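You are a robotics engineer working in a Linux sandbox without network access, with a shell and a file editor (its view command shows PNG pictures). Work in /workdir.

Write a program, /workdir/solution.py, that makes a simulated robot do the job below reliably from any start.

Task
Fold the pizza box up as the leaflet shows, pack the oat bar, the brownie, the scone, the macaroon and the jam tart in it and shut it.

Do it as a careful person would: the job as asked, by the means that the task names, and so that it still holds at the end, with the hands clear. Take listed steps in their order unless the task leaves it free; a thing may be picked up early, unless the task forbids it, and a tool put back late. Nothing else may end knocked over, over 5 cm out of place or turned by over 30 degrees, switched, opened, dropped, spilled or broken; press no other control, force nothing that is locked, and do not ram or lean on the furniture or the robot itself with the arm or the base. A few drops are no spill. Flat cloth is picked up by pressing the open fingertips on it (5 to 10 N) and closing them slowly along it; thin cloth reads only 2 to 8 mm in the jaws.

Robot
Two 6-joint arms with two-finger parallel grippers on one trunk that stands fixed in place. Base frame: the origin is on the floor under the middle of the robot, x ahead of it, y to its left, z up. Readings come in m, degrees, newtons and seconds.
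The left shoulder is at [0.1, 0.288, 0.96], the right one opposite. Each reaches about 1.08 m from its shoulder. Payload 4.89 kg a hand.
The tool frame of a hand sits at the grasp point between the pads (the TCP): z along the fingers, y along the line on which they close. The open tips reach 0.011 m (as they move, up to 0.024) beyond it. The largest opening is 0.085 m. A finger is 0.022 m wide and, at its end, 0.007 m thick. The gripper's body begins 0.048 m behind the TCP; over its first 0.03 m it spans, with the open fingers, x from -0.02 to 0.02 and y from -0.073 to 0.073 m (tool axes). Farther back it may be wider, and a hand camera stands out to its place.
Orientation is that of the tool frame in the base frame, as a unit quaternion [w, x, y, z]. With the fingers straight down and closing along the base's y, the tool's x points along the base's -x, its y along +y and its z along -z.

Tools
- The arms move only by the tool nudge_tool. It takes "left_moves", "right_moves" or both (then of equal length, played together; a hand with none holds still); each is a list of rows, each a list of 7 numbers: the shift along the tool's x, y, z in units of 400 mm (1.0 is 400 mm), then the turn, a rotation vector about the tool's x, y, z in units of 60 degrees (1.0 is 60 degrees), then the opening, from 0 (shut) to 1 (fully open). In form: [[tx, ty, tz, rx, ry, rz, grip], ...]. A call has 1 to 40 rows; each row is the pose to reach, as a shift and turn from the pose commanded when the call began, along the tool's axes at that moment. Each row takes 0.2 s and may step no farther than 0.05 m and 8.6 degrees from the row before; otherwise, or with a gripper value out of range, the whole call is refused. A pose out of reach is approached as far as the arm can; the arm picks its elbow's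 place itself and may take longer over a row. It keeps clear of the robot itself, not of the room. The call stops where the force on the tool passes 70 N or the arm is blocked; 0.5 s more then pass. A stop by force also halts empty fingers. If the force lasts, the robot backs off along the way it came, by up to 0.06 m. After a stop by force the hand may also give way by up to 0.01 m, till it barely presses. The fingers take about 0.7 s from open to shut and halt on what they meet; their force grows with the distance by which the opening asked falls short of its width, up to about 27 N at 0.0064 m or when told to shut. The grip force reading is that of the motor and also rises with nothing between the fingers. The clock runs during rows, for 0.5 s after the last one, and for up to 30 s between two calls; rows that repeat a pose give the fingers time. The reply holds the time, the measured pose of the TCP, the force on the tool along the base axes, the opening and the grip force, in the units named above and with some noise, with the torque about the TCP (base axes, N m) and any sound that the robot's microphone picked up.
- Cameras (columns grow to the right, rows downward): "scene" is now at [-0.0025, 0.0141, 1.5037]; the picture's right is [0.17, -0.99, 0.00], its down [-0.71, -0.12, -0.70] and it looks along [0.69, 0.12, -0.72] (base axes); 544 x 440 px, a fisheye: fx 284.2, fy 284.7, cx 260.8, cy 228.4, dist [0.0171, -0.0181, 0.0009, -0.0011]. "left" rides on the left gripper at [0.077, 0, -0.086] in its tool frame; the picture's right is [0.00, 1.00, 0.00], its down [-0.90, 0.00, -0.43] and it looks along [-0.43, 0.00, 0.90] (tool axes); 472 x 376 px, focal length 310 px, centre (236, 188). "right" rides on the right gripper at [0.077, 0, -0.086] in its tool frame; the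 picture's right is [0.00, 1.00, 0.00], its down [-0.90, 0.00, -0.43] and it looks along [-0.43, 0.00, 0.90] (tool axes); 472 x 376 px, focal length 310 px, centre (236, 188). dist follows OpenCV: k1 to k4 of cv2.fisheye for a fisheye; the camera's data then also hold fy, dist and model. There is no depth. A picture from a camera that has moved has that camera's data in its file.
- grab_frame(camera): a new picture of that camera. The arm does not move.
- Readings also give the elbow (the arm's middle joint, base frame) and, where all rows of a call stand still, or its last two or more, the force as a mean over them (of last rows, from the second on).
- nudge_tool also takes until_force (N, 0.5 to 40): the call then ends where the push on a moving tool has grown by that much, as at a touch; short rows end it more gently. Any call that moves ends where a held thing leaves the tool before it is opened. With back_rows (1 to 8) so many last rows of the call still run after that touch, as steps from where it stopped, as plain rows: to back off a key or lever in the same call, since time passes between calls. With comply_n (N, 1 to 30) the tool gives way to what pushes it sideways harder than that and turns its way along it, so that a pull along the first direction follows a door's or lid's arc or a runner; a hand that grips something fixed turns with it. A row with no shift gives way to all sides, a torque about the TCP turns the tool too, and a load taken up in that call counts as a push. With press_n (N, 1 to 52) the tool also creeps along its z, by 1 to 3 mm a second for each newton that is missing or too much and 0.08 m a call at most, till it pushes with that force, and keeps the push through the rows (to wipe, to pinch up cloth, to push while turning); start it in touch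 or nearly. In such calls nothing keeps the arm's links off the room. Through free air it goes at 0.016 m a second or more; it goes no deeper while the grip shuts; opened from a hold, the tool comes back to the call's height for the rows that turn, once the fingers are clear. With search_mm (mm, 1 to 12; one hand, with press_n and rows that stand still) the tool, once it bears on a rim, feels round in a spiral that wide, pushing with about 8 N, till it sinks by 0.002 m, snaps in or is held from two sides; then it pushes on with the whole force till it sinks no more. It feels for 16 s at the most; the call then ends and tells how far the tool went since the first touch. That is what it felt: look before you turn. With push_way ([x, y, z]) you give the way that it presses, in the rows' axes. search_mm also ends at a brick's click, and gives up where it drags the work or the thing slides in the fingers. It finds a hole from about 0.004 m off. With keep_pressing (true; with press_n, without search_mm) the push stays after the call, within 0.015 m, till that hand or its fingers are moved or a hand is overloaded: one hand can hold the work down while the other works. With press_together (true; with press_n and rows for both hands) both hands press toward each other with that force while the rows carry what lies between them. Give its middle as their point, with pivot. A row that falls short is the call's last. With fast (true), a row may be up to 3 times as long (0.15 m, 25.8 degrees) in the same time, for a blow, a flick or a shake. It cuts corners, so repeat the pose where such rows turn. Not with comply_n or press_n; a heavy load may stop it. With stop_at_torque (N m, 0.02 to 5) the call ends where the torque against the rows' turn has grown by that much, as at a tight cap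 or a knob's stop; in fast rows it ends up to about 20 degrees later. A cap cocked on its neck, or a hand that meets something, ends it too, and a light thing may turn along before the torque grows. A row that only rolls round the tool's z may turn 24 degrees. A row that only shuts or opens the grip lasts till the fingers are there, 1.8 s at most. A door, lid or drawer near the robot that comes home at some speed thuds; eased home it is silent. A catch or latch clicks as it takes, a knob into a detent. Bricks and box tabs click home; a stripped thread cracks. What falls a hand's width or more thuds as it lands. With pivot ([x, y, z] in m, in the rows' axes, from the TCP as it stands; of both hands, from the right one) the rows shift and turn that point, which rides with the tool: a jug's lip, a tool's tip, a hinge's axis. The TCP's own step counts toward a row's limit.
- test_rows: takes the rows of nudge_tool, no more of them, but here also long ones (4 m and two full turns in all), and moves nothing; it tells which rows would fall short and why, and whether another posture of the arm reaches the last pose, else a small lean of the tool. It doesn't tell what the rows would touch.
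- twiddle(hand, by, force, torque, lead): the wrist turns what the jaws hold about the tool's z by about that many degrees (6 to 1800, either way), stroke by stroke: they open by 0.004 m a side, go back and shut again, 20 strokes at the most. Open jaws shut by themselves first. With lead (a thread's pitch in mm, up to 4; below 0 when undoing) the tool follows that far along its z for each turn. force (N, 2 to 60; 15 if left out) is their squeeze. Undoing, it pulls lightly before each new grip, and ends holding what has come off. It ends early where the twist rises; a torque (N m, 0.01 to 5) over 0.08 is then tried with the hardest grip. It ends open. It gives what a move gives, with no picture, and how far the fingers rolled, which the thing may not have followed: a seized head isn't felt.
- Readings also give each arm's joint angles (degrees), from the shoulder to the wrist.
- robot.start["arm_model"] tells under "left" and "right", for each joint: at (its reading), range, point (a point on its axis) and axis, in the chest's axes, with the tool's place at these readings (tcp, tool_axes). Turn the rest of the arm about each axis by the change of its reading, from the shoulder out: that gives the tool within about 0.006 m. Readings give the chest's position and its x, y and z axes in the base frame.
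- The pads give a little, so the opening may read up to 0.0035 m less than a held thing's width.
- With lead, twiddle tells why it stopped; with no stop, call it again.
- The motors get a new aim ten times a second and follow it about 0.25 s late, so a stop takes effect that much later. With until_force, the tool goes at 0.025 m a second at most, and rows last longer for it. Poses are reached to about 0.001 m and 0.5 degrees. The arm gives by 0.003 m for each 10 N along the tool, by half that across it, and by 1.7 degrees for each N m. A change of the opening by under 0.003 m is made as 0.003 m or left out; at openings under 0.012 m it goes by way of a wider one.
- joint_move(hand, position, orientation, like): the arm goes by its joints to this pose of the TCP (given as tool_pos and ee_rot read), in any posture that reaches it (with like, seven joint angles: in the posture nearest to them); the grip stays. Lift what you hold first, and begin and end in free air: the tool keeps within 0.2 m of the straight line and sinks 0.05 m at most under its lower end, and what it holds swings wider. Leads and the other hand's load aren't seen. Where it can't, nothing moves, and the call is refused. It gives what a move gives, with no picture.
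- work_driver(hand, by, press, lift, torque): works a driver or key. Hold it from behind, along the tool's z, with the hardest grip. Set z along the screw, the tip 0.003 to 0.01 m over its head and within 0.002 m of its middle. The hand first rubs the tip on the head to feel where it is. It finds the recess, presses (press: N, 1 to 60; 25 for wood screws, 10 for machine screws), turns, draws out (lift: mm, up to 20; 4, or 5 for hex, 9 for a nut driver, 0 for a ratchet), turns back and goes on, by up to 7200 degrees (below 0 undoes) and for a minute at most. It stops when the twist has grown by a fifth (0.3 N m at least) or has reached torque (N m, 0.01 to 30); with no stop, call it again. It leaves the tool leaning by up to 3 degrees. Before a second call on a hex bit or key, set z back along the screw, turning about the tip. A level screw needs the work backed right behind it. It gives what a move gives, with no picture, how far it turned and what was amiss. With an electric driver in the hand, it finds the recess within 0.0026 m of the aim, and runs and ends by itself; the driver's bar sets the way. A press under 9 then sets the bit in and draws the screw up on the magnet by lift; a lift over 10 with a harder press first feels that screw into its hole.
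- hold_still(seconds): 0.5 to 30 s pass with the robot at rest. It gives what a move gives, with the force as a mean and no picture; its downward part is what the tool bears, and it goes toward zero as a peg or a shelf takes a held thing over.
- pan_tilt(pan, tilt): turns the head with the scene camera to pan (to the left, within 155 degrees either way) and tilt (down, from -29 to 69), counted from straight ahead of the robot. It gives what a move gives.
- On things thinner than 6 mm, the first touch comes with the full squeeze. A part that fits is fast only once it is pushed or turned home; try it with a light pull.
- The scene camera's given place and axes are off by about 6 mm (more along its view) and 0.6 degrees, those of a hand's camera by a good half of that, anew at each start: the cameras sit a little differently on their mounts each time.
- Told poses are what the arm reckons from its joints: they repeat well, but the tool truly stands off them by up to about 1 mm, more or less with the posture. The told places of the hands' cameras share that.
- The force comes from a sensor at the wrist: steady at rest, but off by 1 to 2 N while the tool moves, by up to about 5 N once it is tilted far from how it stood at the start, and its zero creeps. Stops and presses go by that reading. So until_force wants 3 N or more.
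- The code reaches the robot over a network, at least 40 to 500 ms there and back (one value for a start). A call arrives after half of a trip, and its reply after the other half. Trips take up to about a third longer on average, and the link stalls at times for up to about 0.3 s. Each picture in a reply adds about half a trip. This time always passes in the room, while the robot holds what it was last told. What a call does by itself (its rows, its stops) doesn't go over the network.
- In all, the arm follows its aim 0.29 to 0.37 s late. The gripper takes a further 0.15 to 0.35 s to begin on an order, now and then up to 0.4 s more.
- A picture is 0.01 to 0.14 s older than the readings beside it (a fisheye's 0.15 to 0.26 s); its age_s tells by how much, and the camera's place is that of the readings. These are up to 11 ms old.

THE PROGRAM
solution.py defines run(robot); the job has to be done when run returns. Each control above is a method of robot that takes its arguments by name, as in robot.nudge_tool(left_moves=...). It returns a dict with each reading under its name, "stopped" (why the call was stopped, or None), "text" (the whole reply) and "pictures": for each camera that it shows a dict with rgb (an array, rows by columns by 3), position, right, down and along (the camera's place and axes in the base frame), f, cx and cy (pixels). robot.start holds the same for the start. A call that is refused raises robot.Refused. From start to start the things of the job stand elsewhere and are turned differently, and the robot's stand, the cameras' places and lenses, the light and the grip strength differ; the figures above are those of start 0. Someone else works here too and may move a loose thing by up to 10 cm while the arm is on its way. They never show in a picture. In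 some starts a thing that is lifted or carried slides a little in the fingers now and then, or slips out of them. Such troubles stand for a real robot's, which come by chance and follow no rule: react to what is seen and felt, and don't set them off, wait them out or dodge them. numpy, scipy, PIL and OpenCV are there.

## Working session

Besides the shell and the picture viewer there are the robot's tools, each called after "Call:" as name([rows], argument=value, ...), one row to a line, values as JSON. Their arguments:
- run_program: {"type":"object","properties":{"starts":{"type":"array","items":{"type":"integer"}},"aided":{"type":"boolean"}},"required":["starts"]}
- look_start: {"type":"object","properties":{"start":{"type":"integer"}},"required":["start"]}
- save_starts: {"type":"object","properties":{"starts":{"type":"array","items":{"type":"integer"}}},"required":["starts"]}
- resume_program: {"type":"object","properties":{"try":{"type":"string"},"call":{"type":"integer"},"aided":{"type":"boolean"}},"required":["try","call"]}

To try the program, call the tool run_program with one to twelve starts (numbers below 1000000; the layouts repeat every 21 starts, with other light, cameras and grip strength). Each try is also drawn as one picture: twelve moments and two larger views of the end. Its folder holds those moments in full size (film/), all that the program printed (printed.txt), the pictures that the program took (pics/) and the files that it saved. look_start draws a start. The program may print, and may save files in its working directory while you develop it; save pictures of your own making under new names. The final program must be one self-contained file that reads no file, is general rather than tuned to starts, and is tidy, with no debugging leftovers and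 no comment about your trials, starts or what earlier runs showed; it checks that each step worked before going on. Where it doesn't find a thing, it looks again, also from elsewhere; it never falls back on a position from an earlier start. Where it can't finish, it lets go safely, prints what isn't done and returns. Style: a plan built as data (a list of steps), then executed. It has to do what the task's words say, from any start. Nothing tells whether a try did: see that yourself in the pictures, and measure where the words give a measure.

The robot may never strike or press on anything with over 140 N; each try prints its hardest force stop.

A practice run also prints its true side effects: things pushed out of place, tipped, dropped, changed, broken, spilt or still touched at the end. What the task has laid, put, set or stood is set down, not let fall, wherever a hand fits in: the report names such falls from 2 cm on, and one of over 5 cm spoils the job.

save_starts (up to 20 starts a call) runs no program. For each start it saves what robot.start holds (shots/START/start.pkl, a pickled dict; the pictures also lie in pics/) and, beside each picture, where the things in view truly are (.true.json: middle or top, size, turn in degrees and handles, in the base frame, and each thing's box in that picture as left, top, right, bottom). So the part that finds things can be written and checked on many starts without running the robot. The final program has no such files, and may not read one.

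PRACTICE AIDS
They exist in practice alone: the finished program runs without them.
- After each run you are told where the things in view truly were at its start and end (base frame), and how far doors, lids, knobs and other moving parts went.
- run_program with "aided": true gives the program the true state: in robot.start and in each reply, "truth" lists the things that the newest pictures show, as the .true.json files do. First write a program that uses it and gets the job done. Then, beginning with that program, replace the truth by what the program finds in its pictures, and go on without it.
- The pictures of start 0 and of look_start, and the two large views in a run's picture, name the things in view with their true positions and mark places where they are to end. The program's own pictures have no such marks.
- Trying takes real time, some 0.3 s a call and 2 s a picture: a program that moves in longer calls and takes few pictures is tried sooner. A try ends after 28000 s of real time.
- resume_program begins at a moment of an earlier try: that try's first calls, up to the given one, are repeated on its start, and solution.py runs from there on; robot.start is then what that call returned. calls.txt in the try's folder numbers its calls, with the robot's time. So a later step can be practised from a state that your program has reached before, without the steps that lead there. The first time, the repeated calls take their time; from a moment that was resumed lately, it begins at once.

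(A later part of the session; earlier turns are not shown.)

```bash
cd /workdir; ls; ls src tools; wc -l src/*.py; cat build.sh
```

```text
__pycache__
build.sh
pics
runs
shots
solution.py
src
start0
tools
view
src:
a_core.py
b_model.py
b_sight.py
c_motion.py
d_fold.py
dev.py
e_lid.py
exp.py
f_pack.py
g_plan.py
res.py

tools:
all.sh
base.py
c1.py
cam.py
d1.py
dent.py
dn.py
e1.py
f1.py
kin.py
lg.py
lib.py
m1.py
m2.py
mock.py
mont.py
ortho1.py
ov.py
p1.py
p2.py
p3.py
pdata.py
resume.py
s1.py
show.py
sub.py
sum.py
t1.py
v1.py
   346 src/a_core.py
   116 src/b_model.py
   328 src/b_sight.py
   487 src/c_motion.py
   284 src/d_fold.py
    96 src/dev.py
   282 src/e_lid.py
    33 src/exp.py
   332 src/f_pack.py
    79 src/g_plan.py
    29 src/res.py
  2412 total
#!/bin/sh
cd /workdir/src; cat a_core.py b_model.py b_sight.py c_motion.py d_fold.py e_lid.py f_pack.py g_plan.py dev.py $1 > ../solution.py; python3 -m py_compile ../solution.py
```

```bash
cd /workdir; cat src/e_lid.py
```

```text
# ---------------------------------------------------------------- moving the carton and working its lid

def slide(cell, name, depth, nose, middle, elbow_room=0.0):
    """Pinch an upright wall and slide the carton square to the table, its base's middle this far from the edge.
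    It goes to the place midway between the arms, plus middle, as far as nose keeps it off the board."""
    rig, table = cell.rig, cell.table
    cell.let_go()
    cell.look()
    start = cell.carton
    centre, R, half, _ = cell.fixtures["board"]
    board = table.local(centre + (grid(np.zeros(3), X, (1, 1), 0.05) * half) @ R.T).reshape(-1, 3)
    room = board[board[:, 0] < depth + 0.2, 1].min(initial=table.length) - nose
    along = min(room, middle - (table.corner + depth * table.inward)[1] / table.R[1, 1])
    while np.linalg.norm((table.corner + table.R @ (depth, along - 0.1, 0) - SHOULDER["right"])[:2]) < elbow_room:
        depth += 0.005
    yaw = start.yaw + math.degrees(math.atan2(table.inward @ start.y, table.inward @ start.x))

    def way_by(aside):
        stops = [start.centre, table.corner + table.R @ (depth, min(along, table.local(start.centre)[1]) - aside, 0),
                 table.corner + table.R @ (depth, along, 0)]
        turned = [start.placed(stops[0] + (stops[1] - stops[0]) * t, start.yaw + (yaw - start.yaw) * t)
                  for t in np.linspace(0, 1, 5)]
        return turned + [start.placed(stops[2], yaw)]

    def board_gap(carton):
        return block_gap(np.c_[mark_places(carton, MARKS)[0], np.zeros(len(MARKS))], [cell.fixtures["board"]])

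    way = max((way_by(aside) for aside in (0, 0.02, 0.04, 0.06)), key=lambda way: min(0.015, *map(board_gap, way[1:])))

    def pinch(carton, along, lean, flip):
        point, sideways, away, face = carton.plate(name)
        R = axes(-swing(away, sideways, lean)[0], flip * sideways)
        point = point + along * sideways + 0.03 * away + (0.0035 if name == "front wall" else 0) * face
        return Pose(point - R[:, 2] * tip_depth(0), R)

    def stroke(_, along, lean, flip):
        grasps = [pinch(carton, along, lean, flip) for carton in way]
        return 0.0002 * abs(lean) + 0.05 * abs(along), [grasps[0].shifted(0.06 * Z).opened(0.5), grasps[0].opened(0.5),
                                                         *grasps, grasps[-1].shifted(0.06 * Z).opened(0.4)]

    hand, _, _, poses = cell.alone(stroke, [(0, -0.04, 0.04), (0, -15, 15, -30, 30), FLIPS])
    cell.glance(hand)
    if rig.move(hand, poses[1:2], step=0.005, until_force=5):
        raise Failed(f"the fingers came down on the {name}")
    rig.grip(hand, 0)
    if not 0.001 < rig.width(hand) < 0.012:
        raise Failed(f"the {name} is not between the fingers")
    rig.move(hand, poses[2:-1], step=0.012)
    rig.grip(hand, 0.4)
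    rig.move(hand, poses[-1:], step=0.025)
    cell.carton = way[-1]
    cell.look()
    if abs(table.local(cell.carton.centre)[0] - depth) > 0.008 or abs(cell.carton.yaw - yaw) > 3:
        raise Failed("the carton did not come along")
    cell.berth = (name, depth, nose, middle, elbow_room), cell.carton.centre, cell.carton.yaw


def adrift(cell, allowed):
    """Whether the carton lies off the place to which it was last slid."""
    return cell.berth and np.linalg.norm(cell.carton.centre - cell.berth[1]) + 0.002 * abs(cell.carton.yaw - cell.berth[2]) > allowed


def lid_state(total):
    return {"back wall": min(total, 90), "lid": max(total - 90, 0)}


def raise_lid(cell, spots, seconds):
    """Reach under the lid where it overhangs the table and swing it up with the back wall."""
    rig = cell.rig
    cell.carton = cell.carton.folded({"base": 0})
    if adrift(cell, 0.012):
        slide(cell, *cell.berth[0])
    width = 0.087 if cell.carton.angles["near wing"] > 45 else 0.117

    def under(carton, R, total):
        point, _, away, face = carton.folded(lid_state(total)).plate("lid")
        tips = point + 0.03 * away - carton.x * width - face * CARD / 2 + R[:, 2] * 0.012
        across = unit(cross(away, R[:, 2]))
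        across *= np.sign(across @ face)
        return Pose(tips - across * tip_reach(R, across) - R[:, 2] * tip_depth(0), R)

    def stroke(carton, veer, lean, roll):
        z = leaning(turn(Z, veer) @ -carton.x, lean)
        arc = [under(carton, axes(z, turn(z, roll) @ Z), total) for total in (0, 25, 50, 75, 90)]
        beside = arc[0].shifted(-0.008 * Z - 0.035 * carton.x)
        cost = 0.0001 * abs(veer) + 0.0003 * abs(lean - 58) + 0.003 * (roll % 180 > 0)
        return cost, [beside.shifted(0.09 * Z), beside, arc[0].shifted(-0.008 * Z), *arc, arc[2].shifted(-0.05 * carton.x)]

    hand, _, poses = cell.together(stroke, [(0, -20, 20, -35, 35, 50), (48, 56, 65), (0, 90, 180, 270)], spots,
                                   with_children("back wall"), [lid_state(total) for total in (50, 75, 92)])
    if adrift(cell, 0.012):
        raise Failed("the carton has left the table's edge")
    arc = [under(cell.carton, poses[0].R, total) for total in np.arange(0, 91, 5)]
    rig.move(hand, poses[1:3], step=0.015, dwell=1)
    idle = rig.force(hand)
    rig.move(hand, arc, dwell=1)
    borne = np.linalg.norm(rig.force(hand) - idle)
    note("raised", hand, borne)
    probe(cell)
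    rig.wait(seconds)
    rig.move(hand, [*arc[:7:-1], arc[8].shifted(-0.05 * cell.carton.x)])
    cell.rise(hand)
    cell.carton = cell.carton.folded({"back wall": 38 if borne > 1.5 else 0})
    cell.look(focus=(0, -0.08), watch=either("back wall", 38, 31, 45, 24, 52, 12, 0))
    if cell.carton.angles["back wall"] < 18:
        raise Failed("the back wall did not stay up")


def lay_lid(cell, spots):
    """Lay the lid back on the table, which backs it while its wings and flap are folded; the tray then tips up a little."""
    begin = cell.carton.angles["back wall"] + 12

    def stroke(carton, x, sideways, flip):
        R, cost = finger_axes(-carton.y, 0, sideways, flip)
        poses = []
        for total in np.linspace(begin, 0, 8):
            point, _, away, face = carton.folded(lid_state(total)).plate("lid")
            touch = point + 0.02 * away + x * carton.x + face * CARD / 2 + 0.011 * carton.y
            poses.append(Pose(touch - carton.x * (R[:, 2] @ carton.x) * tip_depth(0) + Z * tip_reach(R, -Z), R))
        return cost + 0.02 * abs(x), [poses[0].shifted(0.04 * Z), *poses]

    hand, _, poses = cell.together(stroke, [(0, 0.04), (0, -15, 15), FLIPS], spots, with_children("back wall"),
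                                   [lid_state(begin - 12)])
    cell.rig.move(hand, poses[1:], step=0.01)
    cell.rig.press(hand, 14)
    cell.rig.wait(4)
    note("laid", hand, cell.rig.force(hand), cell.rig.tip_height(hand) - cell.top)
    cell.rise(hand)
    cell.carton = cell.carton.folded({"back wall": 0})
    cell.look(focus=(0, -0.12), watch=either("back wall", 6, 13, 24, 38))
    if cell.carton.angles["back wall"] > 12:
        raise Failed("the lid did not stay down")
    cell.carton = cell.carton.folded({"back wall": 0, "base": 0.5})


HELD_TO = 146                  # how far the lid is swung while the other hand bears on the front wall
TUCKING = range(163, 171)      # the part of its swing in which the flap passes that wall's top
TUCKED = 174                   # how far it goes on before the flap is let go
AJAR = [{"back wall": wall, "lid": lid} for wall, lid in ((51, 50), (47, 30), (76, 58), (86, 76), (88, 92))]


def shut_by(carton):
    return carton.angles["back wall"] + carton.angles["lid"]


def press_home(cell, hand):
    """With a fingertip on the lid: push it down to its stop and give its creases time to set."""
    rig, cell.unsure = cell.rig, AJAR
    rig.press(hand, 12)
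    note("home", rig.tip_height(hand) - cell.top, rig.force(hand))
    probe(cell, OTHER[hand])
    rig.wait(9)
    rig.shift(hand, 0.06 * Z, step=0.006)
    probe(cell, hand)
    cell.carton = cell.carton.folded({**lid_state(180), "near wing": 88, "far wing": 88, "flap": 90})


def swing_lid(cell):
    """One hand swings the lid over from behind its crease; the other bears on the front wall, then tucks the flap in."""
    rig, carton = cell.rig, cell.carton
    begin = 34 if carton.angles["lid"] < 15 else 60

    def swung(total):
        return carton.folded(lid_state(total))

    def behind(veer, x, roll, total):
        """Near the crease at first, which keeps the back wall up; farther out before the box is let go, which takes less force."""
        point, _, away, face = swung(total).plate("lid")
        toward = turn(Z, veer) @ -carton.y
        z = leaning(toward, np.interp(total, (60, 150), (66, 30)))
        R = axes(z, turn(z, roll) @ toward)
        tips, out = R[:, 2] * tip_depth(0), np.interp(total, (HELD_TO - 3, HELD_TO), (0.045, 0.09))
        return Pose(point + out * away + x * carton.x - face * (CARD / 2 + tip_reach(R, face) - tips @ face) - tips, R)

    def push(_, veer, x, roll, back):
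        arc = [behind(veer, x, roll, total) for total in (*np.linspace(begin, HELD_TO - 3, 5), HELD_TO, TUCKING[0], 180)]
        return 0.0001 * (abs(veer) + abs(roll)) + 0.05 * (abs(x) + back), [arc[0].shifted(-back * carton.y), *arc]

    def guide(_, x, lean, sideways, flip):
        """Above the front wall, on it, standing off, against the flap as it comes down, and away."""
        down = leaning(carton.y, lean)
        R = axes(down + carton.x * math.tan(math.radians(sideways)), flip * carton.y)
        tips = R[:, 2] * tip_depth(0)
        on_wall = Pose(carton.at(x, 0.096, 0.053) - tips - down * (tip_reach(R, down) - tips @ down), R)
        inner = tips - 0.011 * flip * R[:, 0] - 0.007 * abs(R[2, 1]) * Z
        tuck = []
        for total in TUCKING:
            crease = swung(total).crease("flap")[0] - carton.centre
            drop = min(0.026, crease[2] - 0.056 - 0.015 * math.tan(math.radians(lean)))
            tuck.append(Pose(carton.at(x, crease @ carton.y + CARD / 2 - 0.12 * drop, crease[2] - drop) - inner, R))
        poses = [on_wall.shifted(0.05 * Z), on_wall, tuck[0].shifted(0.042 * carton.y), *tuck,
                 tuck[-1].shifted(0.02 * carton.y + 0.015 * Z), on_wall.shifted(0.05 * Z + 0.02 * carton.y)]
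        return 0.0002 * abs(sideways) + 0.0003 * abs(lean - 24) + 0.05 * abs(x) + 0.02 * (flip < 0), poses

    def clears_lid(hood):
        meetings = [(1, HELD_TO - 12, ()), (1, HELD_TO, ()), (2, HELD_TO + 8, ()), (2, TUCKING[0], ()), (3, TUCKING[0], ["flap"])]
        return all(block_gap(balls(hood.hand, hood.poses[k])[4:], swung(total).blocks([*FRONT, *touched])) > 0.001
                   for k, total, touched in meetings)

    hand = min(HANDS, key=lambda hand: SHOULDER[hand] @ carton.y)
    pushes = cell.options(push, [(0, -20, 20, -35, 35, -50, 50), (0, -0.04, 0.04), (0, -30, 30), (0.04, 0.07, 0.1)], [hand])
    pushes = [entry for entry in cell.rank(pushes, []) if block_gap(balls(hand, entry[1].poses[0]), carton.blocks()) > 0.006]
    guides = cell.options(guide, [(0, -0.045, 0.045), (24, 18, 30), (0, 15, -15, 28, -28, 40), FLIPS], [OTHER[hand]])
    guides = [entry for entry in cell.rank(guides, []) if clears_lid(entry[1])]
    pairs = [(a[0] + b[0] + 1.5 * min(gap, ROOMY), a[1], b[1], a[2])
             for a, b in itertools.product(pushes, guides) if (gap := ball_gap(a[2], b[2])) > 0.005]
    if not pairs:
        raise OutOfReach("the hands cannot both get at the lid")
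    _, pusher, hood, swept = max(pairs, key=lambda pair: pair[0])
    above, on_wall, standing_off, *tucking = hood.poses
    note("lid", pusher.choice, hood.choice, len(pushes), len(guides), len(pairs))

    def swing_on(start, end):
        arc = [behind(*pusher.choice[:3], total) for total in np.linspace(start, end, 2 + int(end - start) // 3)]
        if rig.move(hand, arc, dwell=1, until_force=15):
            raise Failed("the lid catches on something")
        note("swung", end, rig.force(hand))
        probe(cell, hood.hand); probe(cell, hand)

    cell.make_way(hand, swept)
    cell.travel(hand, pusher.poses[0])
    cell.join(hood.hand, above)
    cell.glance(hood.hand)
    rig.move(hood.hand, [on_wall.shifted(0.003 * Z)], step=0.02)
    rig.press(hood.hand, 22, keep_pressing=True)
    note("hood", hood.hand, rig.place(hood.hand) - on_wall.p)
    if abs(rig.place(hood.hand)[2] - on_wall.p[2] + 0.002) > 0.004:
        raise Failed("the guiding hand missed the front wall")
    cell.unsure = AJAR
    rig.move(hand, pusher.poses[1:2], step=0.012)
    swing_on(begin, HELD_TO)
    rig.shift(hood.hand, 0.012 * Z + 0.006 * carton.y, step=0.006)
    rig.settle(hood.hand)
    rig.move(hood.hand, [standing_off], step=0.015)
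    swing_on(HELD_TO, TUCKING[0])
    cell.carton = swung(TUCKING[0])
    if not cell.fit(cell.view(hood.hand), [lid_state(TUCKING[0] - 8)]) or np.linalg.norm(cell.carton.centre - carton.centre) > 0.018:
        raise Failed("the box has slid away under the lid")
    *tuck, loose, away = (pose.shifted(cell.carton.centre - carton.centre) for pose in tucking)
    rig.move(hood.hand, tuck[:1], step=0.005, dwell=1)
    probe(cell, hood.hand)
    arc = [behind(*pusher.choice[:3], total) for total in range(TUCKING[0], TUCKED + 1)]
    rig.move_both({hand: arc, hood.hand: tuck + tuck[-1:] * (len(arc) - len(tuck))})
    note("tucked", rig.force(hand), rig.force(hood.hand))
    probe(cell, hood.hand); probe(cell, hand)
    rig.move(hood.hand, [loose, away], step=0.012)
    swing_on(TUCKED, 180)
    press_home(cell, hand)


def press_lid(cell):
    """Push home a lid that stands ajar with its flap tucked in."""
    def stroke(carton, *lean):
        R, cost = finger_axes(carton.y, *lean)
        point, _, away, face = carton.plate("lid")
        pose = Pose(point + 0.1 * away - 0.006 * face - R[:, 2] * tip_depth(0) * [1, 1, 0] + Z * tip_reach(R, -Z), R)
        return cost, [pose.shifted(0.06 * Z), pose]

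    hand, _, _, poses = cell.alone(stroke, [(0, -15, 15, -30), (0, -15, 15, -30, 30), FLIPS])
    cell.rig.move(hand, poses[1:], step=0.01)
    press_home(cell, hand)


def shut_lid(cell):
    cell.look(focus=(0, -0.02), watch=cell.unsure or either("back wall", 37, 30, 44))
    cell.unsure = []
    if shut_by(cell.carton) < 160:
        swing_lid(cell)
    else:
        press_lid(cell)
    cell.rig.wait(5)
    cell.look(watch=AJAR, slant=40)
    if shut_by(cell.carton) < 177 or abs(cell.carton.angles["back wall"] - 88) > 5:
        raise Failed("the lid did not stay shut")


def clear_hands(cell):
    for hand in HANDS:
        if not cell.park(hand, height=cell.top + 0.3):
            raise Failed(f"the {hand} hand has no free way back")
```

```bash
cd /workdir; cat src/c_motion.py
```

```text
# ---------------------------------------------------------------- keeping clear

ROOMY = 0.02
CLEAR = 0.1                                   # height over the table at which a hand is free to travel
HIGH = 1.24                                   # height at which a hand hides nothing from the head
TRUNK = Block(np.array([-0.13, 0, 0.3]), np.eye(3), np.array([0.3, 0.55, 0.5]))
CAMERA_PLACE = np.array([0.077, 0, -0.086])
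CAMERA_AXES = np.stack([Y, unit([-0.9, 0, -0.43]), unit([-0.43, 0, 0.9])], 1)


class Option(NamedTuple):
    """One way to do a stroke: the hand, the choices made, their cost and the poses that the hand passes."""
    hand: str
    choice: tuple
    cost: float
    poses: list


def sweep(hand, poses):
    """The arm's balls at each pose; None if one is out of reach or the wrist would pass its limit."""
    rolls = []
    for pose in poses:
        rolls.append(roll_of(hand, pose))
        if rolls[-1] is None:
            return None
    if np.abs(np.unwrap(rolls, period=360)).max() > ROLL_LIMIT:
        return None
    return [balls(hand, pose) for pose in poses]


class Cell:
    """The robot together with what it knows of the table and the things on it."""

    def __init__(self, robot):
        self.rig = Rig(robot)
        self.mounts = {camera: np.zeros(8) for camera in (*HANDS, "scene")}
        self.whites = {camera: [] for camera in self.mounts}
        self.table = None
        self.fixtures = {}         # blocks that must not be touched
        self.carton = None
        self.fresh = False         # whether the carton has been held, and left alone, since it was last seen
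        self.holder = None         # the hand that presses the carton down
        self.berth = None          # how the carton was last slid, and where it then lay
        self.unsure = []           # other angles that its panels may have sprung to
        self.pastries = {}         # where each pastry was last seen
        self.packed = {}           # place and turn in the box of those that are in it
        self.vacated = []          # the places from which those were taken
        self.doubt = 0.0           # how much chance weighs in a choice, so that another attempt goes another way
        self.chance = np.random.default_rng(0)

    @property
    def top(self):
        return self.table.corner[2]

    def carton_blocks(self):
        return [block for angles in [{}, *self.unsure] for block in self.carton.folded(angles).blocks()]

    def room_gap(self, body, blocks=(), without=()):
        top = self.table.block((0, 0, -0.1), (self.table.depth, self.table.length, 0))
        fixtures = [block for name, block in self.fixtures.items() if name not in without]
        return min(block_gap(body[FINGER_BALLS:], [top]), block_gap(body, [*fixtures, *blocks]))

    def widen(self):
        """Keep farther from the walls and the trunk from now on."""
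        for name, block in self.fixtures.items():
            if name not in ("board", "leaflet"):
                self.fixtures[name] = block._replace(rounding=min(block.rounding + 0.008, 0.024))

    def body(self, hand):
        pose = self.rig.aim[hand]
        for back in np.arange(0, 0.2, 0.01):
            body = balls(hand, pose.shifted(back * unit(SHOULDER[hand] - pose.p)))
            if body is not None:
                return body
        return hand_balls(pose.grip) * [0, 0, 0, 1] + [*pose.p, 0.1]

    # Routes

    def blend(self, hand, start, goal, vias):
        """Poses from start to goal by way of (share of the turn, place) points; None if out of reach."""
        rolls = [roll_of(hand, start), roll_of(hand, goal)]
        if rolls[0] is None:
            rolls[0] = MIRROR[hand] * self.rig.reading[hand + "_joint angles"][-1]
        tilt = math.degrees(math.acos(np.clip(start.R[:, 2] @ goal.R[:, 2], -1, 1)))
        stops, poses = [(0.0, start.p), *vias, (1.0, goal.p)], []
        for (t0, p0), (t1, p1) in zip(stops, stops[1:]):
            count = math.ceil(max(np.linalg.norm(p1 - p0) / 0.035,
                                  (t1 - t0) * math.hypot(tilt, rolls[1] - rolls[0]) / 7, 1))
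            for k in np.arange(1, count + 1) / count:
                t = t0 + (t1 - t0) * k
                poses.append(rolled_pose(hand, p0 + (p1 - p0) * k, unit(start.R[:, 2] * (1 - t) + goal.R[:, 2] * t),
                                         rolls[0] * (1 - t) + rolls[1] * t, goal.grip))
                if poses[-1] is None:
                    return None
        return poses

    def route(self, hand, goal):
        """The shortest way found that keeps clear of everything."""
        start, other, blocks = self.rig.aim[hand], self.body(OTHER[hand]), self.carton_blocks()

        def gap(pose):
            body = balls(hand, pose)
            if body is None:
                return ROOMY
            return min(self.room_gap(body, blocks), ball_gap(body, other), body[:FINGER_BALLS, 2].min() - self.top - 0.02)

        wanted = min(ROOMY, gap(start) - 0.003, gap(goal) - 0.003)
        home = level(SHOULDER[hand] - (start.p + goal.p) / 2)
        chance, best, best_gap = self.chance, None, -1.0
        for size in (0, *np.linspace(0.03, 0.3, 300)):
            shares = np.sort(chance.choice([0, 0, 0.25, 0.5, 0.75, 1, 1], chance.integers(1, 4) if size else 0))
            vias = [(chance.choice([t, 0.5]) if len(shares) == 1 else t, start.p + (goal.p - start.p) * t
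                     + size * (chance.uniform(0, 1) * Z + chance.uniform(-0.1, 1) * home
                               + chance.uniform(-1, 1) * cross(Z, home))) for t in shares]
            poses = self.blend(hand, start, goal, vias)
            if poses is None:
                continue
            least = 1.0
            for k in chance.permutation(len(poses)):
                least = min(least, gap(poses[k]))
                if least < min(best_gap, wanted):
                    break
            if least >= wanted:
                return poses
            if least > best_gap:
                best, best_gap = poses, least
        return best if best_gap > 0.006 else None

    def join(self, hand, goal):
        """Go to a pose while the other hand stays where it is."""
        self.rig.settle(hand)
        poses = self.route(hand, goal)
        if poses is None:
            raise NoWay(f"there is no free way for the {hand} hand")
        self.rig.move(hand, poses, step=0.045)
        self.rig.settle(hand)

    def travel(self, hand, goal):
        if hand == self.holder:
            self.let_go()
        try:
            self.join(hand, goal)
        except NoWay:
            self.park(OTHER[hand])
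            self.join(hand, goal)

    def park(self, hand, avoid=None, height=HIGH):
        """Take a hand back toward its shoulder, clear of the balls to avoid."""
        if hand == self.holder:
            self.let_go()
        self.rig.settle(hand)
        now = self.rig.aim[hand]
        avoid = self.body(OTHER[hand]) if avoid is None else np.vstack([avoid, self.body(OTHER[hand])])
        roll, places = np.clip(roll_of(hand, now) or 0, -120, 120), []
        for bearing in range(-75, 46, 15):
            p = SHOULDER[hand] + 0.38 * swing(X, Y, bearing)[0]
            pose = rolled_pose(hand, np.array([p[0], p[1], height]), -Z, roll, now.grip)
            body = balls(hand, pose)
            places.append((2 * min(self.room_gap(body), 0.05) + min(ball_gap(body, avoid), 0.15)
                           - 0.0003 * abs(bearing - math.degrees(math.asin(self.table.inward[1]))), pose))
        for _, pose in sorted(places, key=lambda place: -place[0])[:2]:
            poses = self.route(hand, pose)
            if poses:
                self.rig.move(hand, poses, step=0.045)
                return True
        return False

    def make_way(self, hand, swept):
        """Clear the other hand out of the balls that this one will sweep."""
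        if self.holder != OTHER[hand] and ball_gap(swept, self.body(OTHER[hand])) < 2 * ROOMY:
            self.park(OTHER[hand], swept, self.top + 0.3)

    def rise(self, hand):
        self.rig.shift(hand, max(self.top + CLEAR + 0.002 - self.rig.aim[hand].p[2], 0) * Z, step=0.03)

    def rank(self, options, blocks, without=()):
        """The options that can be done, best first, each with its score and the balls that it sweeps."""
        ranked = []
        for option in options:
            bodies = sweep(option.hand, option.poses)
            if bodies is not None:
                gap = min(self.room_gap(body, blocks, without) for body in bodies)
                if gap > 0.001:
                    score = min(gap, ROOMY) - option.cost + self.chance.uniform(0, self.doubt)
                    ranked.append((score, option, np.vstack(bodies)))
        return sorted(ranked, key=lambda entry: -entry[0])

    def options(self, stroke, choices, hands=HANDS):
        """stroke(carton, *choice) gives a cost and poses."""
        made = [(choice, *stroke(self.carton, *choice)) for choice in itertools.product(*choices)]
        return [Option(hand, *entry) for hand in hands for entry in made]

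    # Looking

    def view(self, camera):
        view = View(camera, self.rig.picture(camera), np.vstack([self.body(hand) for hand in HANDS]), self.mounts[camera])
        self.whites[camera].append(view.palest())
        view.white = np.median(self.whites[camera], 0)
        return view

    def foresee(self, hand, pose):
        """The view that a hand would have from a pose."""
        right, down, along = (pose.R @ CAMERA_AXES).T
        picture = {**self.rig.robot.start["pictures"][hand], "position": pose.p + pose.R @ CAMERA_PLACE,
                   "right": right, "down": down, "along": along}
        arms = [balls(hand, pose), *([self.body(self.holder)] if self.holder else [])]
        return View(hand, picture, np.vstack(arms), np.zeros(8))

    def viewpoints(self, hands, target, distance, slant=0):
        """Poses that point a hand's camera at a target, about slant degrees off the vertical; the best first."""
        options = []
        for hand, (lean, veer), roll in itertools.product(
                hands, [(0, 0), *itertools.product((18, 36), (0, -50, 50))], range(0, 360, 30)):
            home = level(SHOULDER[hand] - target)
            R = axes(leaning(turn(Z, veer) @ home, lean), turn(Z, roll) @ home)
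            along = R @ CAMERA_AXES[:, 2]
            pose = Pose(target - distance * along - R @ CAMERA_PLACE, R, 1.0)
            cost = 0.0004 * abs(math.degrees(math.acos(-along[2])) - slant) + 0.0001 * lean
            effort = 0.00004 * degrees_between(R, self.rig.aim[hand].R) + 0.01 * np.linalg.norm(pose.p - self.rig.aim[hand].p)
            options.append(Option(hand, (), cost + effort, [pose]))
        return [(score, option, body) for score, option, body in self.rank(options, self.carton_blocks())
                if score + option.cost > 0.012 and (not self.holder or ball_gap(body, self.body(self.holder)) > ROOMY)]

    def telling(self, carton, view, marks):
        """Which marks have bare table behind them and run across the carton, and which run along it."""
        points, edge, _ = mark_places(carton, marks)
        behind = view.place + (points - view.place) * ((self.top - view.place[2]) / (points[:, 2:] - view.place[2]))
        depth, along, _ = self.table.local(behind).T
        bare = (depth > 0.015) & (along > 0.015) & (along < self.table.length - 0.015)
        for centre, R, half, rounding in self.fixtures.values():
            bare &= (np.abs((behind - centre) @ R)[:, :2] > half[:2] + rounding + 0.008).any(1)
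        across, tipped = np.abs(edge @ carton.x) > 0.6, marks_of(marks, ["base"] if carton.angles["base"] else [])
        return bare & across & ~tipped, bare & ~across

    def best_views(self, hands, focus, slant=0, watch=()):
        """Viewpoints sorted by how much of the carton's contour they show, and how plainly the watched angles."""
        rated, bent = [], self.carton.folded({name: self.carton.angles[name] - 10 for other in watch for name in other})
        for score, option, body in self.viewpoints(hands, self.carton.at(*focus), 0.33, slant)[:48 if watch else 24]:
            view = self.foresee(option.hand, option.poses[0])
            marks = contour(self.carton, view)
            across, along = self.telling(self.carton, view, marks)
            moved = ((contour_pixels(bent, view, marks) - contour_pixels(self.carton, view, marks)) * marks[:, 6:]).sum(1)
            plain = np.minimum(np.abs(moved[across | along]), 8).sum()
            rated.append((score + 0.0008 * min(across.sum(), 40) + 0.0005 * min(along.sum(), 60) + 0.0002 * min(plain, 150),
                          option, body))
        return sorted(rated, key=lambda entry: -entry[0])

    def agrees(self, carton, matches, loose=()):
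        """Whether the marks that must show were found, leaving out the panels whose angles are in doubt."""
        for view, marks, hits in matches:
            firm = ~marks_of(marks, loose)
            for expected in self.telling(carton, view, marks):
                if hits[expected & firm].sum() < 0.5 * (expected & firm).sum() - 3:
                    return False
        return True

    def fit(self, view, watch):
        """Fit the carton to a view; watch lists other angles that panels may have. Returns whether it fits."""
        loose = sorted({name for other in watch for name in other})
        play = {name: 3.0 for name, angle in self.carton.angles.items() if angle} | dict.fromkeys(loose, 7.0)
        best = (-1.0, None, None)
        for angles in [{}, *watch]:
            carton, matches = fit_carton(self.carton.folded(angles), [view], play)
            found = expected = 1
            for _, marks, hits in matches:
                bare = np.logical_or(*self.telling(carton, view, marks))
                found, expected = found + hits[bare].sum(), expected + bare.sum()
            if found / expected > best[0] + 0.04:
                best = (found / expected, carton, matches)
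            if best[0] > 0.88:
                break
        _, carton, matches = best
        if not self.agrees(carton, matches, loose):
            return False
        self.carton = self.carton.placed(carton.centre, carton.yaw).folded({name: carton.angles[name] for name in loose})
        return True

    def look(self, hands=HANDS, focus=(0, 0), watch=(), slant=0):
        """Take a hand's camera over the carton and bring the carton's place and the watched angles up to date."""
        tried = []
        for _, option, body in self.best_views([hand for hand in hands if hand != self.holder], focus, slant, watch):
            if any(degrees_between(R, option.poses[0].R) < 40 for R in tried):
                continue
            tried.append(option.poses[0].R)
            self.make_way(option.hand, body)
            self.travel(option.hand, option.poses[0])
            if self.fit(self.view(option.hand), watch):
                self.fresh = bool(self.holder)
                return
            if len(tried) == 2:
                break
        raise Failed("the carton is not seen where it should be")

    def glance(self, camera):
        """Make sure, from where a camera is, that the carton has not been moved since the last look."""
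        view = self.view(camera)
        carton, matches = fit_carton(self.carton, [view], {n: 3.0 for n, angle in self.carton.angles.items() if angle})
        shift = np.linalg.norm(carton.centre - self.carton.centre)
        say("     glance", camera, self.agrees(carton, matches), round(shift, 4))
        if not self.agrees(carton, matches) or shift > (0.012 if camera == "scene" else 0.008):
            raise Failed("the carton has been moved")

    # Sharing the work between the hands

    def alone(self, stroke, choices, blocks=(), without=()):
        """Choose a one-handed stroke, clear the other hand out of its way and go to its first pose."""
        self.let_go()
        ranked = self.rank(self.options(stroke, choices), blocks, without)
        if not ranked:
            raise OutOfReach("it is out of reach")
        _, option, swept = ranked[0]
        self.make_way(option.hand, swept)
        self.travel(option.hand, option.poses[0])
        return option

    def holds(self, hand, spots):
        """Ways to press the carton down with two fingertips at one of the spots."""
        for k, spot in enumerate(spots):
            point = self.carton.at(*spot, CARD)
            if self.table.local(point)[0] < 0.035:
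                continue
            home = level(SHOULDER[hand] - point)
            for veer, lean, flip in itertools.product(range(-80, 81, 20), (12, 25, 35, 43), (1, -1)):
                toward = turn(Z, veer) @ home
                R = axes(leaning(toward, lean), flip * toward)
                p = point - R[:, 2] * tip_depth(0.5)
                p[2] = point[2] + tip_reach(R, -Z, 0.5)
                pose = Pose(p, R, 0.5)
                yield Option(hand, (), 0.001 * k + 0.00005 * abs(lean - 25), [pose.shifted(0.085 * Z), pose])

    def team(self, options, spots, moving, states):
        """Choose a stroke and a hold that keep clear of each other, and of the carton in the states that it passes."""
        passed = [block for state in states for block in self.carton.folded(state).blocks()]
        strokes = self.rank(options, self.carton.blocks(without=moving))
        best = (-1.0, None, None, None)
        for hand in HANDS:
            own = [stroke for stroke in strokes if stroke[1].hand == hand]
            if not own:
                continue
            holds = self.rank(self.holds(OTHER[hand], spots), passed)
            if self.holder == OTHER[hand] and any(np.linalg.norm(self.carton.at(*spot) - self.held_at()) < 0.025
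                                                  for spot in spots):
                body = self.body(self.holder)
                if block_gap(body, passed) > 0.004:
                    holds.insert(0, (min(block_gap(body, passed), ROOMY) + 0.012, None, body))
            for (score, option, swept), (hold_score, hold, body) in itertools.product(own, holds):
                if score + hold_score + 1.5 * ROOMY > best[0]:
                    gap = ball_gap(swept, body)
                    total = score + hold_score + 1.5 * min(gap, ROOMY)
                    if gap > 0.006 and total > best[0]:
                        best = (total, option, hold, body)
        if best[1] is None:
            raise OutOfReach("the hands cannot both get at it")
        return best[1:]

    def hold(self, option, body):
        self.let_go()
        self.make_way(option.hand, body)
        self.travel(option.hand, option.poses[0])
        if self.rig.move(option.hand, [option.poses[1].shifted(0.004 * Z)], step=0.005, until_force=8):
            raise Failed("something is under the holding hand")
        self.holder = option.hand
        self.rig.press(self.holder, 40, keep_pressing=True)

    def together(self, stroke, choices, spots, moving, states):
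        """Choose as team does, press the carton down, look at it and go to the stroke's first pose."""
        for _ in range(3):
            before = self.carton
            option, hold, body = self.team(self.options(stroke, choices), spots, moving, states)
            if hold:
                self.hold(hold, body)
            elif self.rig.force(self.holder)[2] < 25:
                self.rig.press(self.holder, 40, keep_pressing=True)
            if not self.fresh:
                self.look([option.hand], focus=(0, np.clip(spots[0][1], -0.16, 0)))
            if np.linalg.norm(self.carton.centre - before.centre) < 0.006 and abs(self.carton.yaw - before.yaw) < 2:
                poses = stroke(self.carton, *option.choice)[1]
                self.travel(option.hand, poses[0])
                if self.holder:
                    self.fresh = False
                    return option.hand, option.choice, poses
        raise Failed("the carton does not stay where it is held")

    def held_at(self):
        pose = self.rig.aim[self.holder]
        return pose.p + pose.R[:, 2] * tip_depth(pose.grip)

    def let_go(self):
        hand, self.holder, self.fresh = self.holder, None, False
        if hand:
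            self.rig.shift(hand, 0.035 * Z, step=0.012)
            self.rig.settle(hand)
            self.rise(hand)


# ---------------------------------------------------------------- getting one's bearings

def head_view(cell, point):
    cell.rig.take(cell.rig.robot.pan_tilt(pan=math.degrees(math.atan2(point[1], point[0])), tilt=45))
    return cell.view("scene")


def measure_room(cell, view):
    """The table, and what stands on it and may stand round it."""
    table = cell.table = find_table(view, cell.carton)
    length, depth = table.length, table.depth
    cell.fixtures = {
        "trunk": TRUNK,
        "left wall": table.block((-1.5, length + 0.002, -0.7), (1, length + 0.5, 1.2)),
        "right wall": table.block((-1.5, -0.5, -0.7), (1, -0.09, 1.2)),
        "right post": table.block((-0.05, -0.5, -0.7), (1, 0, 1.2)),
        "back wall": table.block((depth, -0.5, -0.7), (1, length + 0.5, 1.2)),
        "leaflet": find_leaflet(view, cell.carton, table),
        "board": find_board(view, cell.carton, table),
    }


def feel_table(cell):
    """The table's height, from a touch on the carton's base."""
    def stroke(carton, veer, lean, flip):
        toward = turn(Z, veer) @ -carton.x
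        R = axes(leaning(toward, lean), flip * toward)
        pose = Pose(carton.at(0, 0, CARD) + Z * tip_reach(R, -Z), R)
        return 0.0004 * lean, [pose.shifted(0.08 * Z), pose.shifted(0.012 * Z)]

    hand, _, _, poses = cell.alone(stroke, [(0, -60, 60), (0, 15, 30), (1, -1)])
    cell.rig.move(hand, poses[1:], step=0.02)
    if not cell.rig.shift(hand, -0.024 * Z, step=0.001, until_force=4):
        raise Failed("the table was not felt")
    height = cell.rig.tip_height(hand) - CARD
    cell.rise(hand)
    return height


def survey(cell):
    """Find the blank and the room with the head, then the blank's exact place and the cameras' with both hands."""
    for hand in HANDS:
        if cell.fixtures:
            cell.park(hand)
        else:
            cell.rig.shift(hand, (HIGH - cell.rig.aim[hand].p[2]) * Z)
    found = []
    for pan in (-15, 25, -55, 60):
        ahead = Carton(0.7 * swing(X, Y, pan)[0] + TABLE_HEIGHT * Z, 0)
        found.append(search_carton(head_view(cell, ahead.centre), ahead, 0.45, np.arange(-180, 180, 5)))
        if found[-1][0] > 0.09:
            break
    guess = max(found, key=lambda entry: entry[0])[1]
    views = [head_view(cell, guess.centre)]
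    score, guess = search_carton(views[0], guess, 0.15, np.arange(-180, 180, 5))
    if score < 0.06:
        raise Failed("the blank was not found")
    cell.carton = fit_carton(guess, views, {})[0]
    measure_room(cell, views[0])
    for hand in sorted(HANDS, key=lambda hand: np.linalg.norm(SHOULDER[hand] - cell.carton.centre)):
        choices, taken = cell.best_views([hand], (0, -0.02), slant=15), []
        for _ in range(min(3, len(choices))):
            _, option, body = max(choices, key=lambda entry: entry[0] + 0.0005 * min(
                [degrees_between(R, entry[1].poses[0].R) for R in taken] + [130]))
            taken.append(option.poses[0].R)
            cell.make_way(hand, body)
            cell.travel(hand, option.poses[0])
            views.append(cell.view(hand))
    cell.carton, matches = fit_carton(cell.carton, views, {}, cell.mounts, height_play=0.01)
    measure_room(cell, views[0])
    if not cell.agrees(cell.carton, matches[1:]):
        raise Failed("the views of the blank do not agree")
    centre = np.array([*cell.carton.centre[:2], feel_table(cell)])
    cell.carton = fit_carton(cell.carton.placed(centre, cell.carton.yaw), views, {}, cell.mounts)[0]
    measure_room(cell, views[0])
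    for hand in HANDS:
        cell.rig.correct(hand, np.array([*cell.mounts[hand][6:], 0]))


def find_again(cell):
    """Lift both hands out of the head's view, search for the carton and look at it closely."""
    for hand in HANDS:
        cell.park(hand)
    view = head_view(cell, cell.carton.centre)
    score, guess = max((search_carton(view, cell.carton.folded(angles), 0.16, np.arange(-40, 41, 4))
                        for angles in [{}, *cell.unsure]), key=lambda entry: entry[0])
    note("again", round(score, 3), guess.centre - cell.carton.centre, guess.yaw - cell.carton.yaw)
    if score > 0.05:
        cell.carton = guess.placed(fit_carton(guess, [view], {})[0].centre, guess.yaw)
    cell.look(watch=cell.unsure)
```

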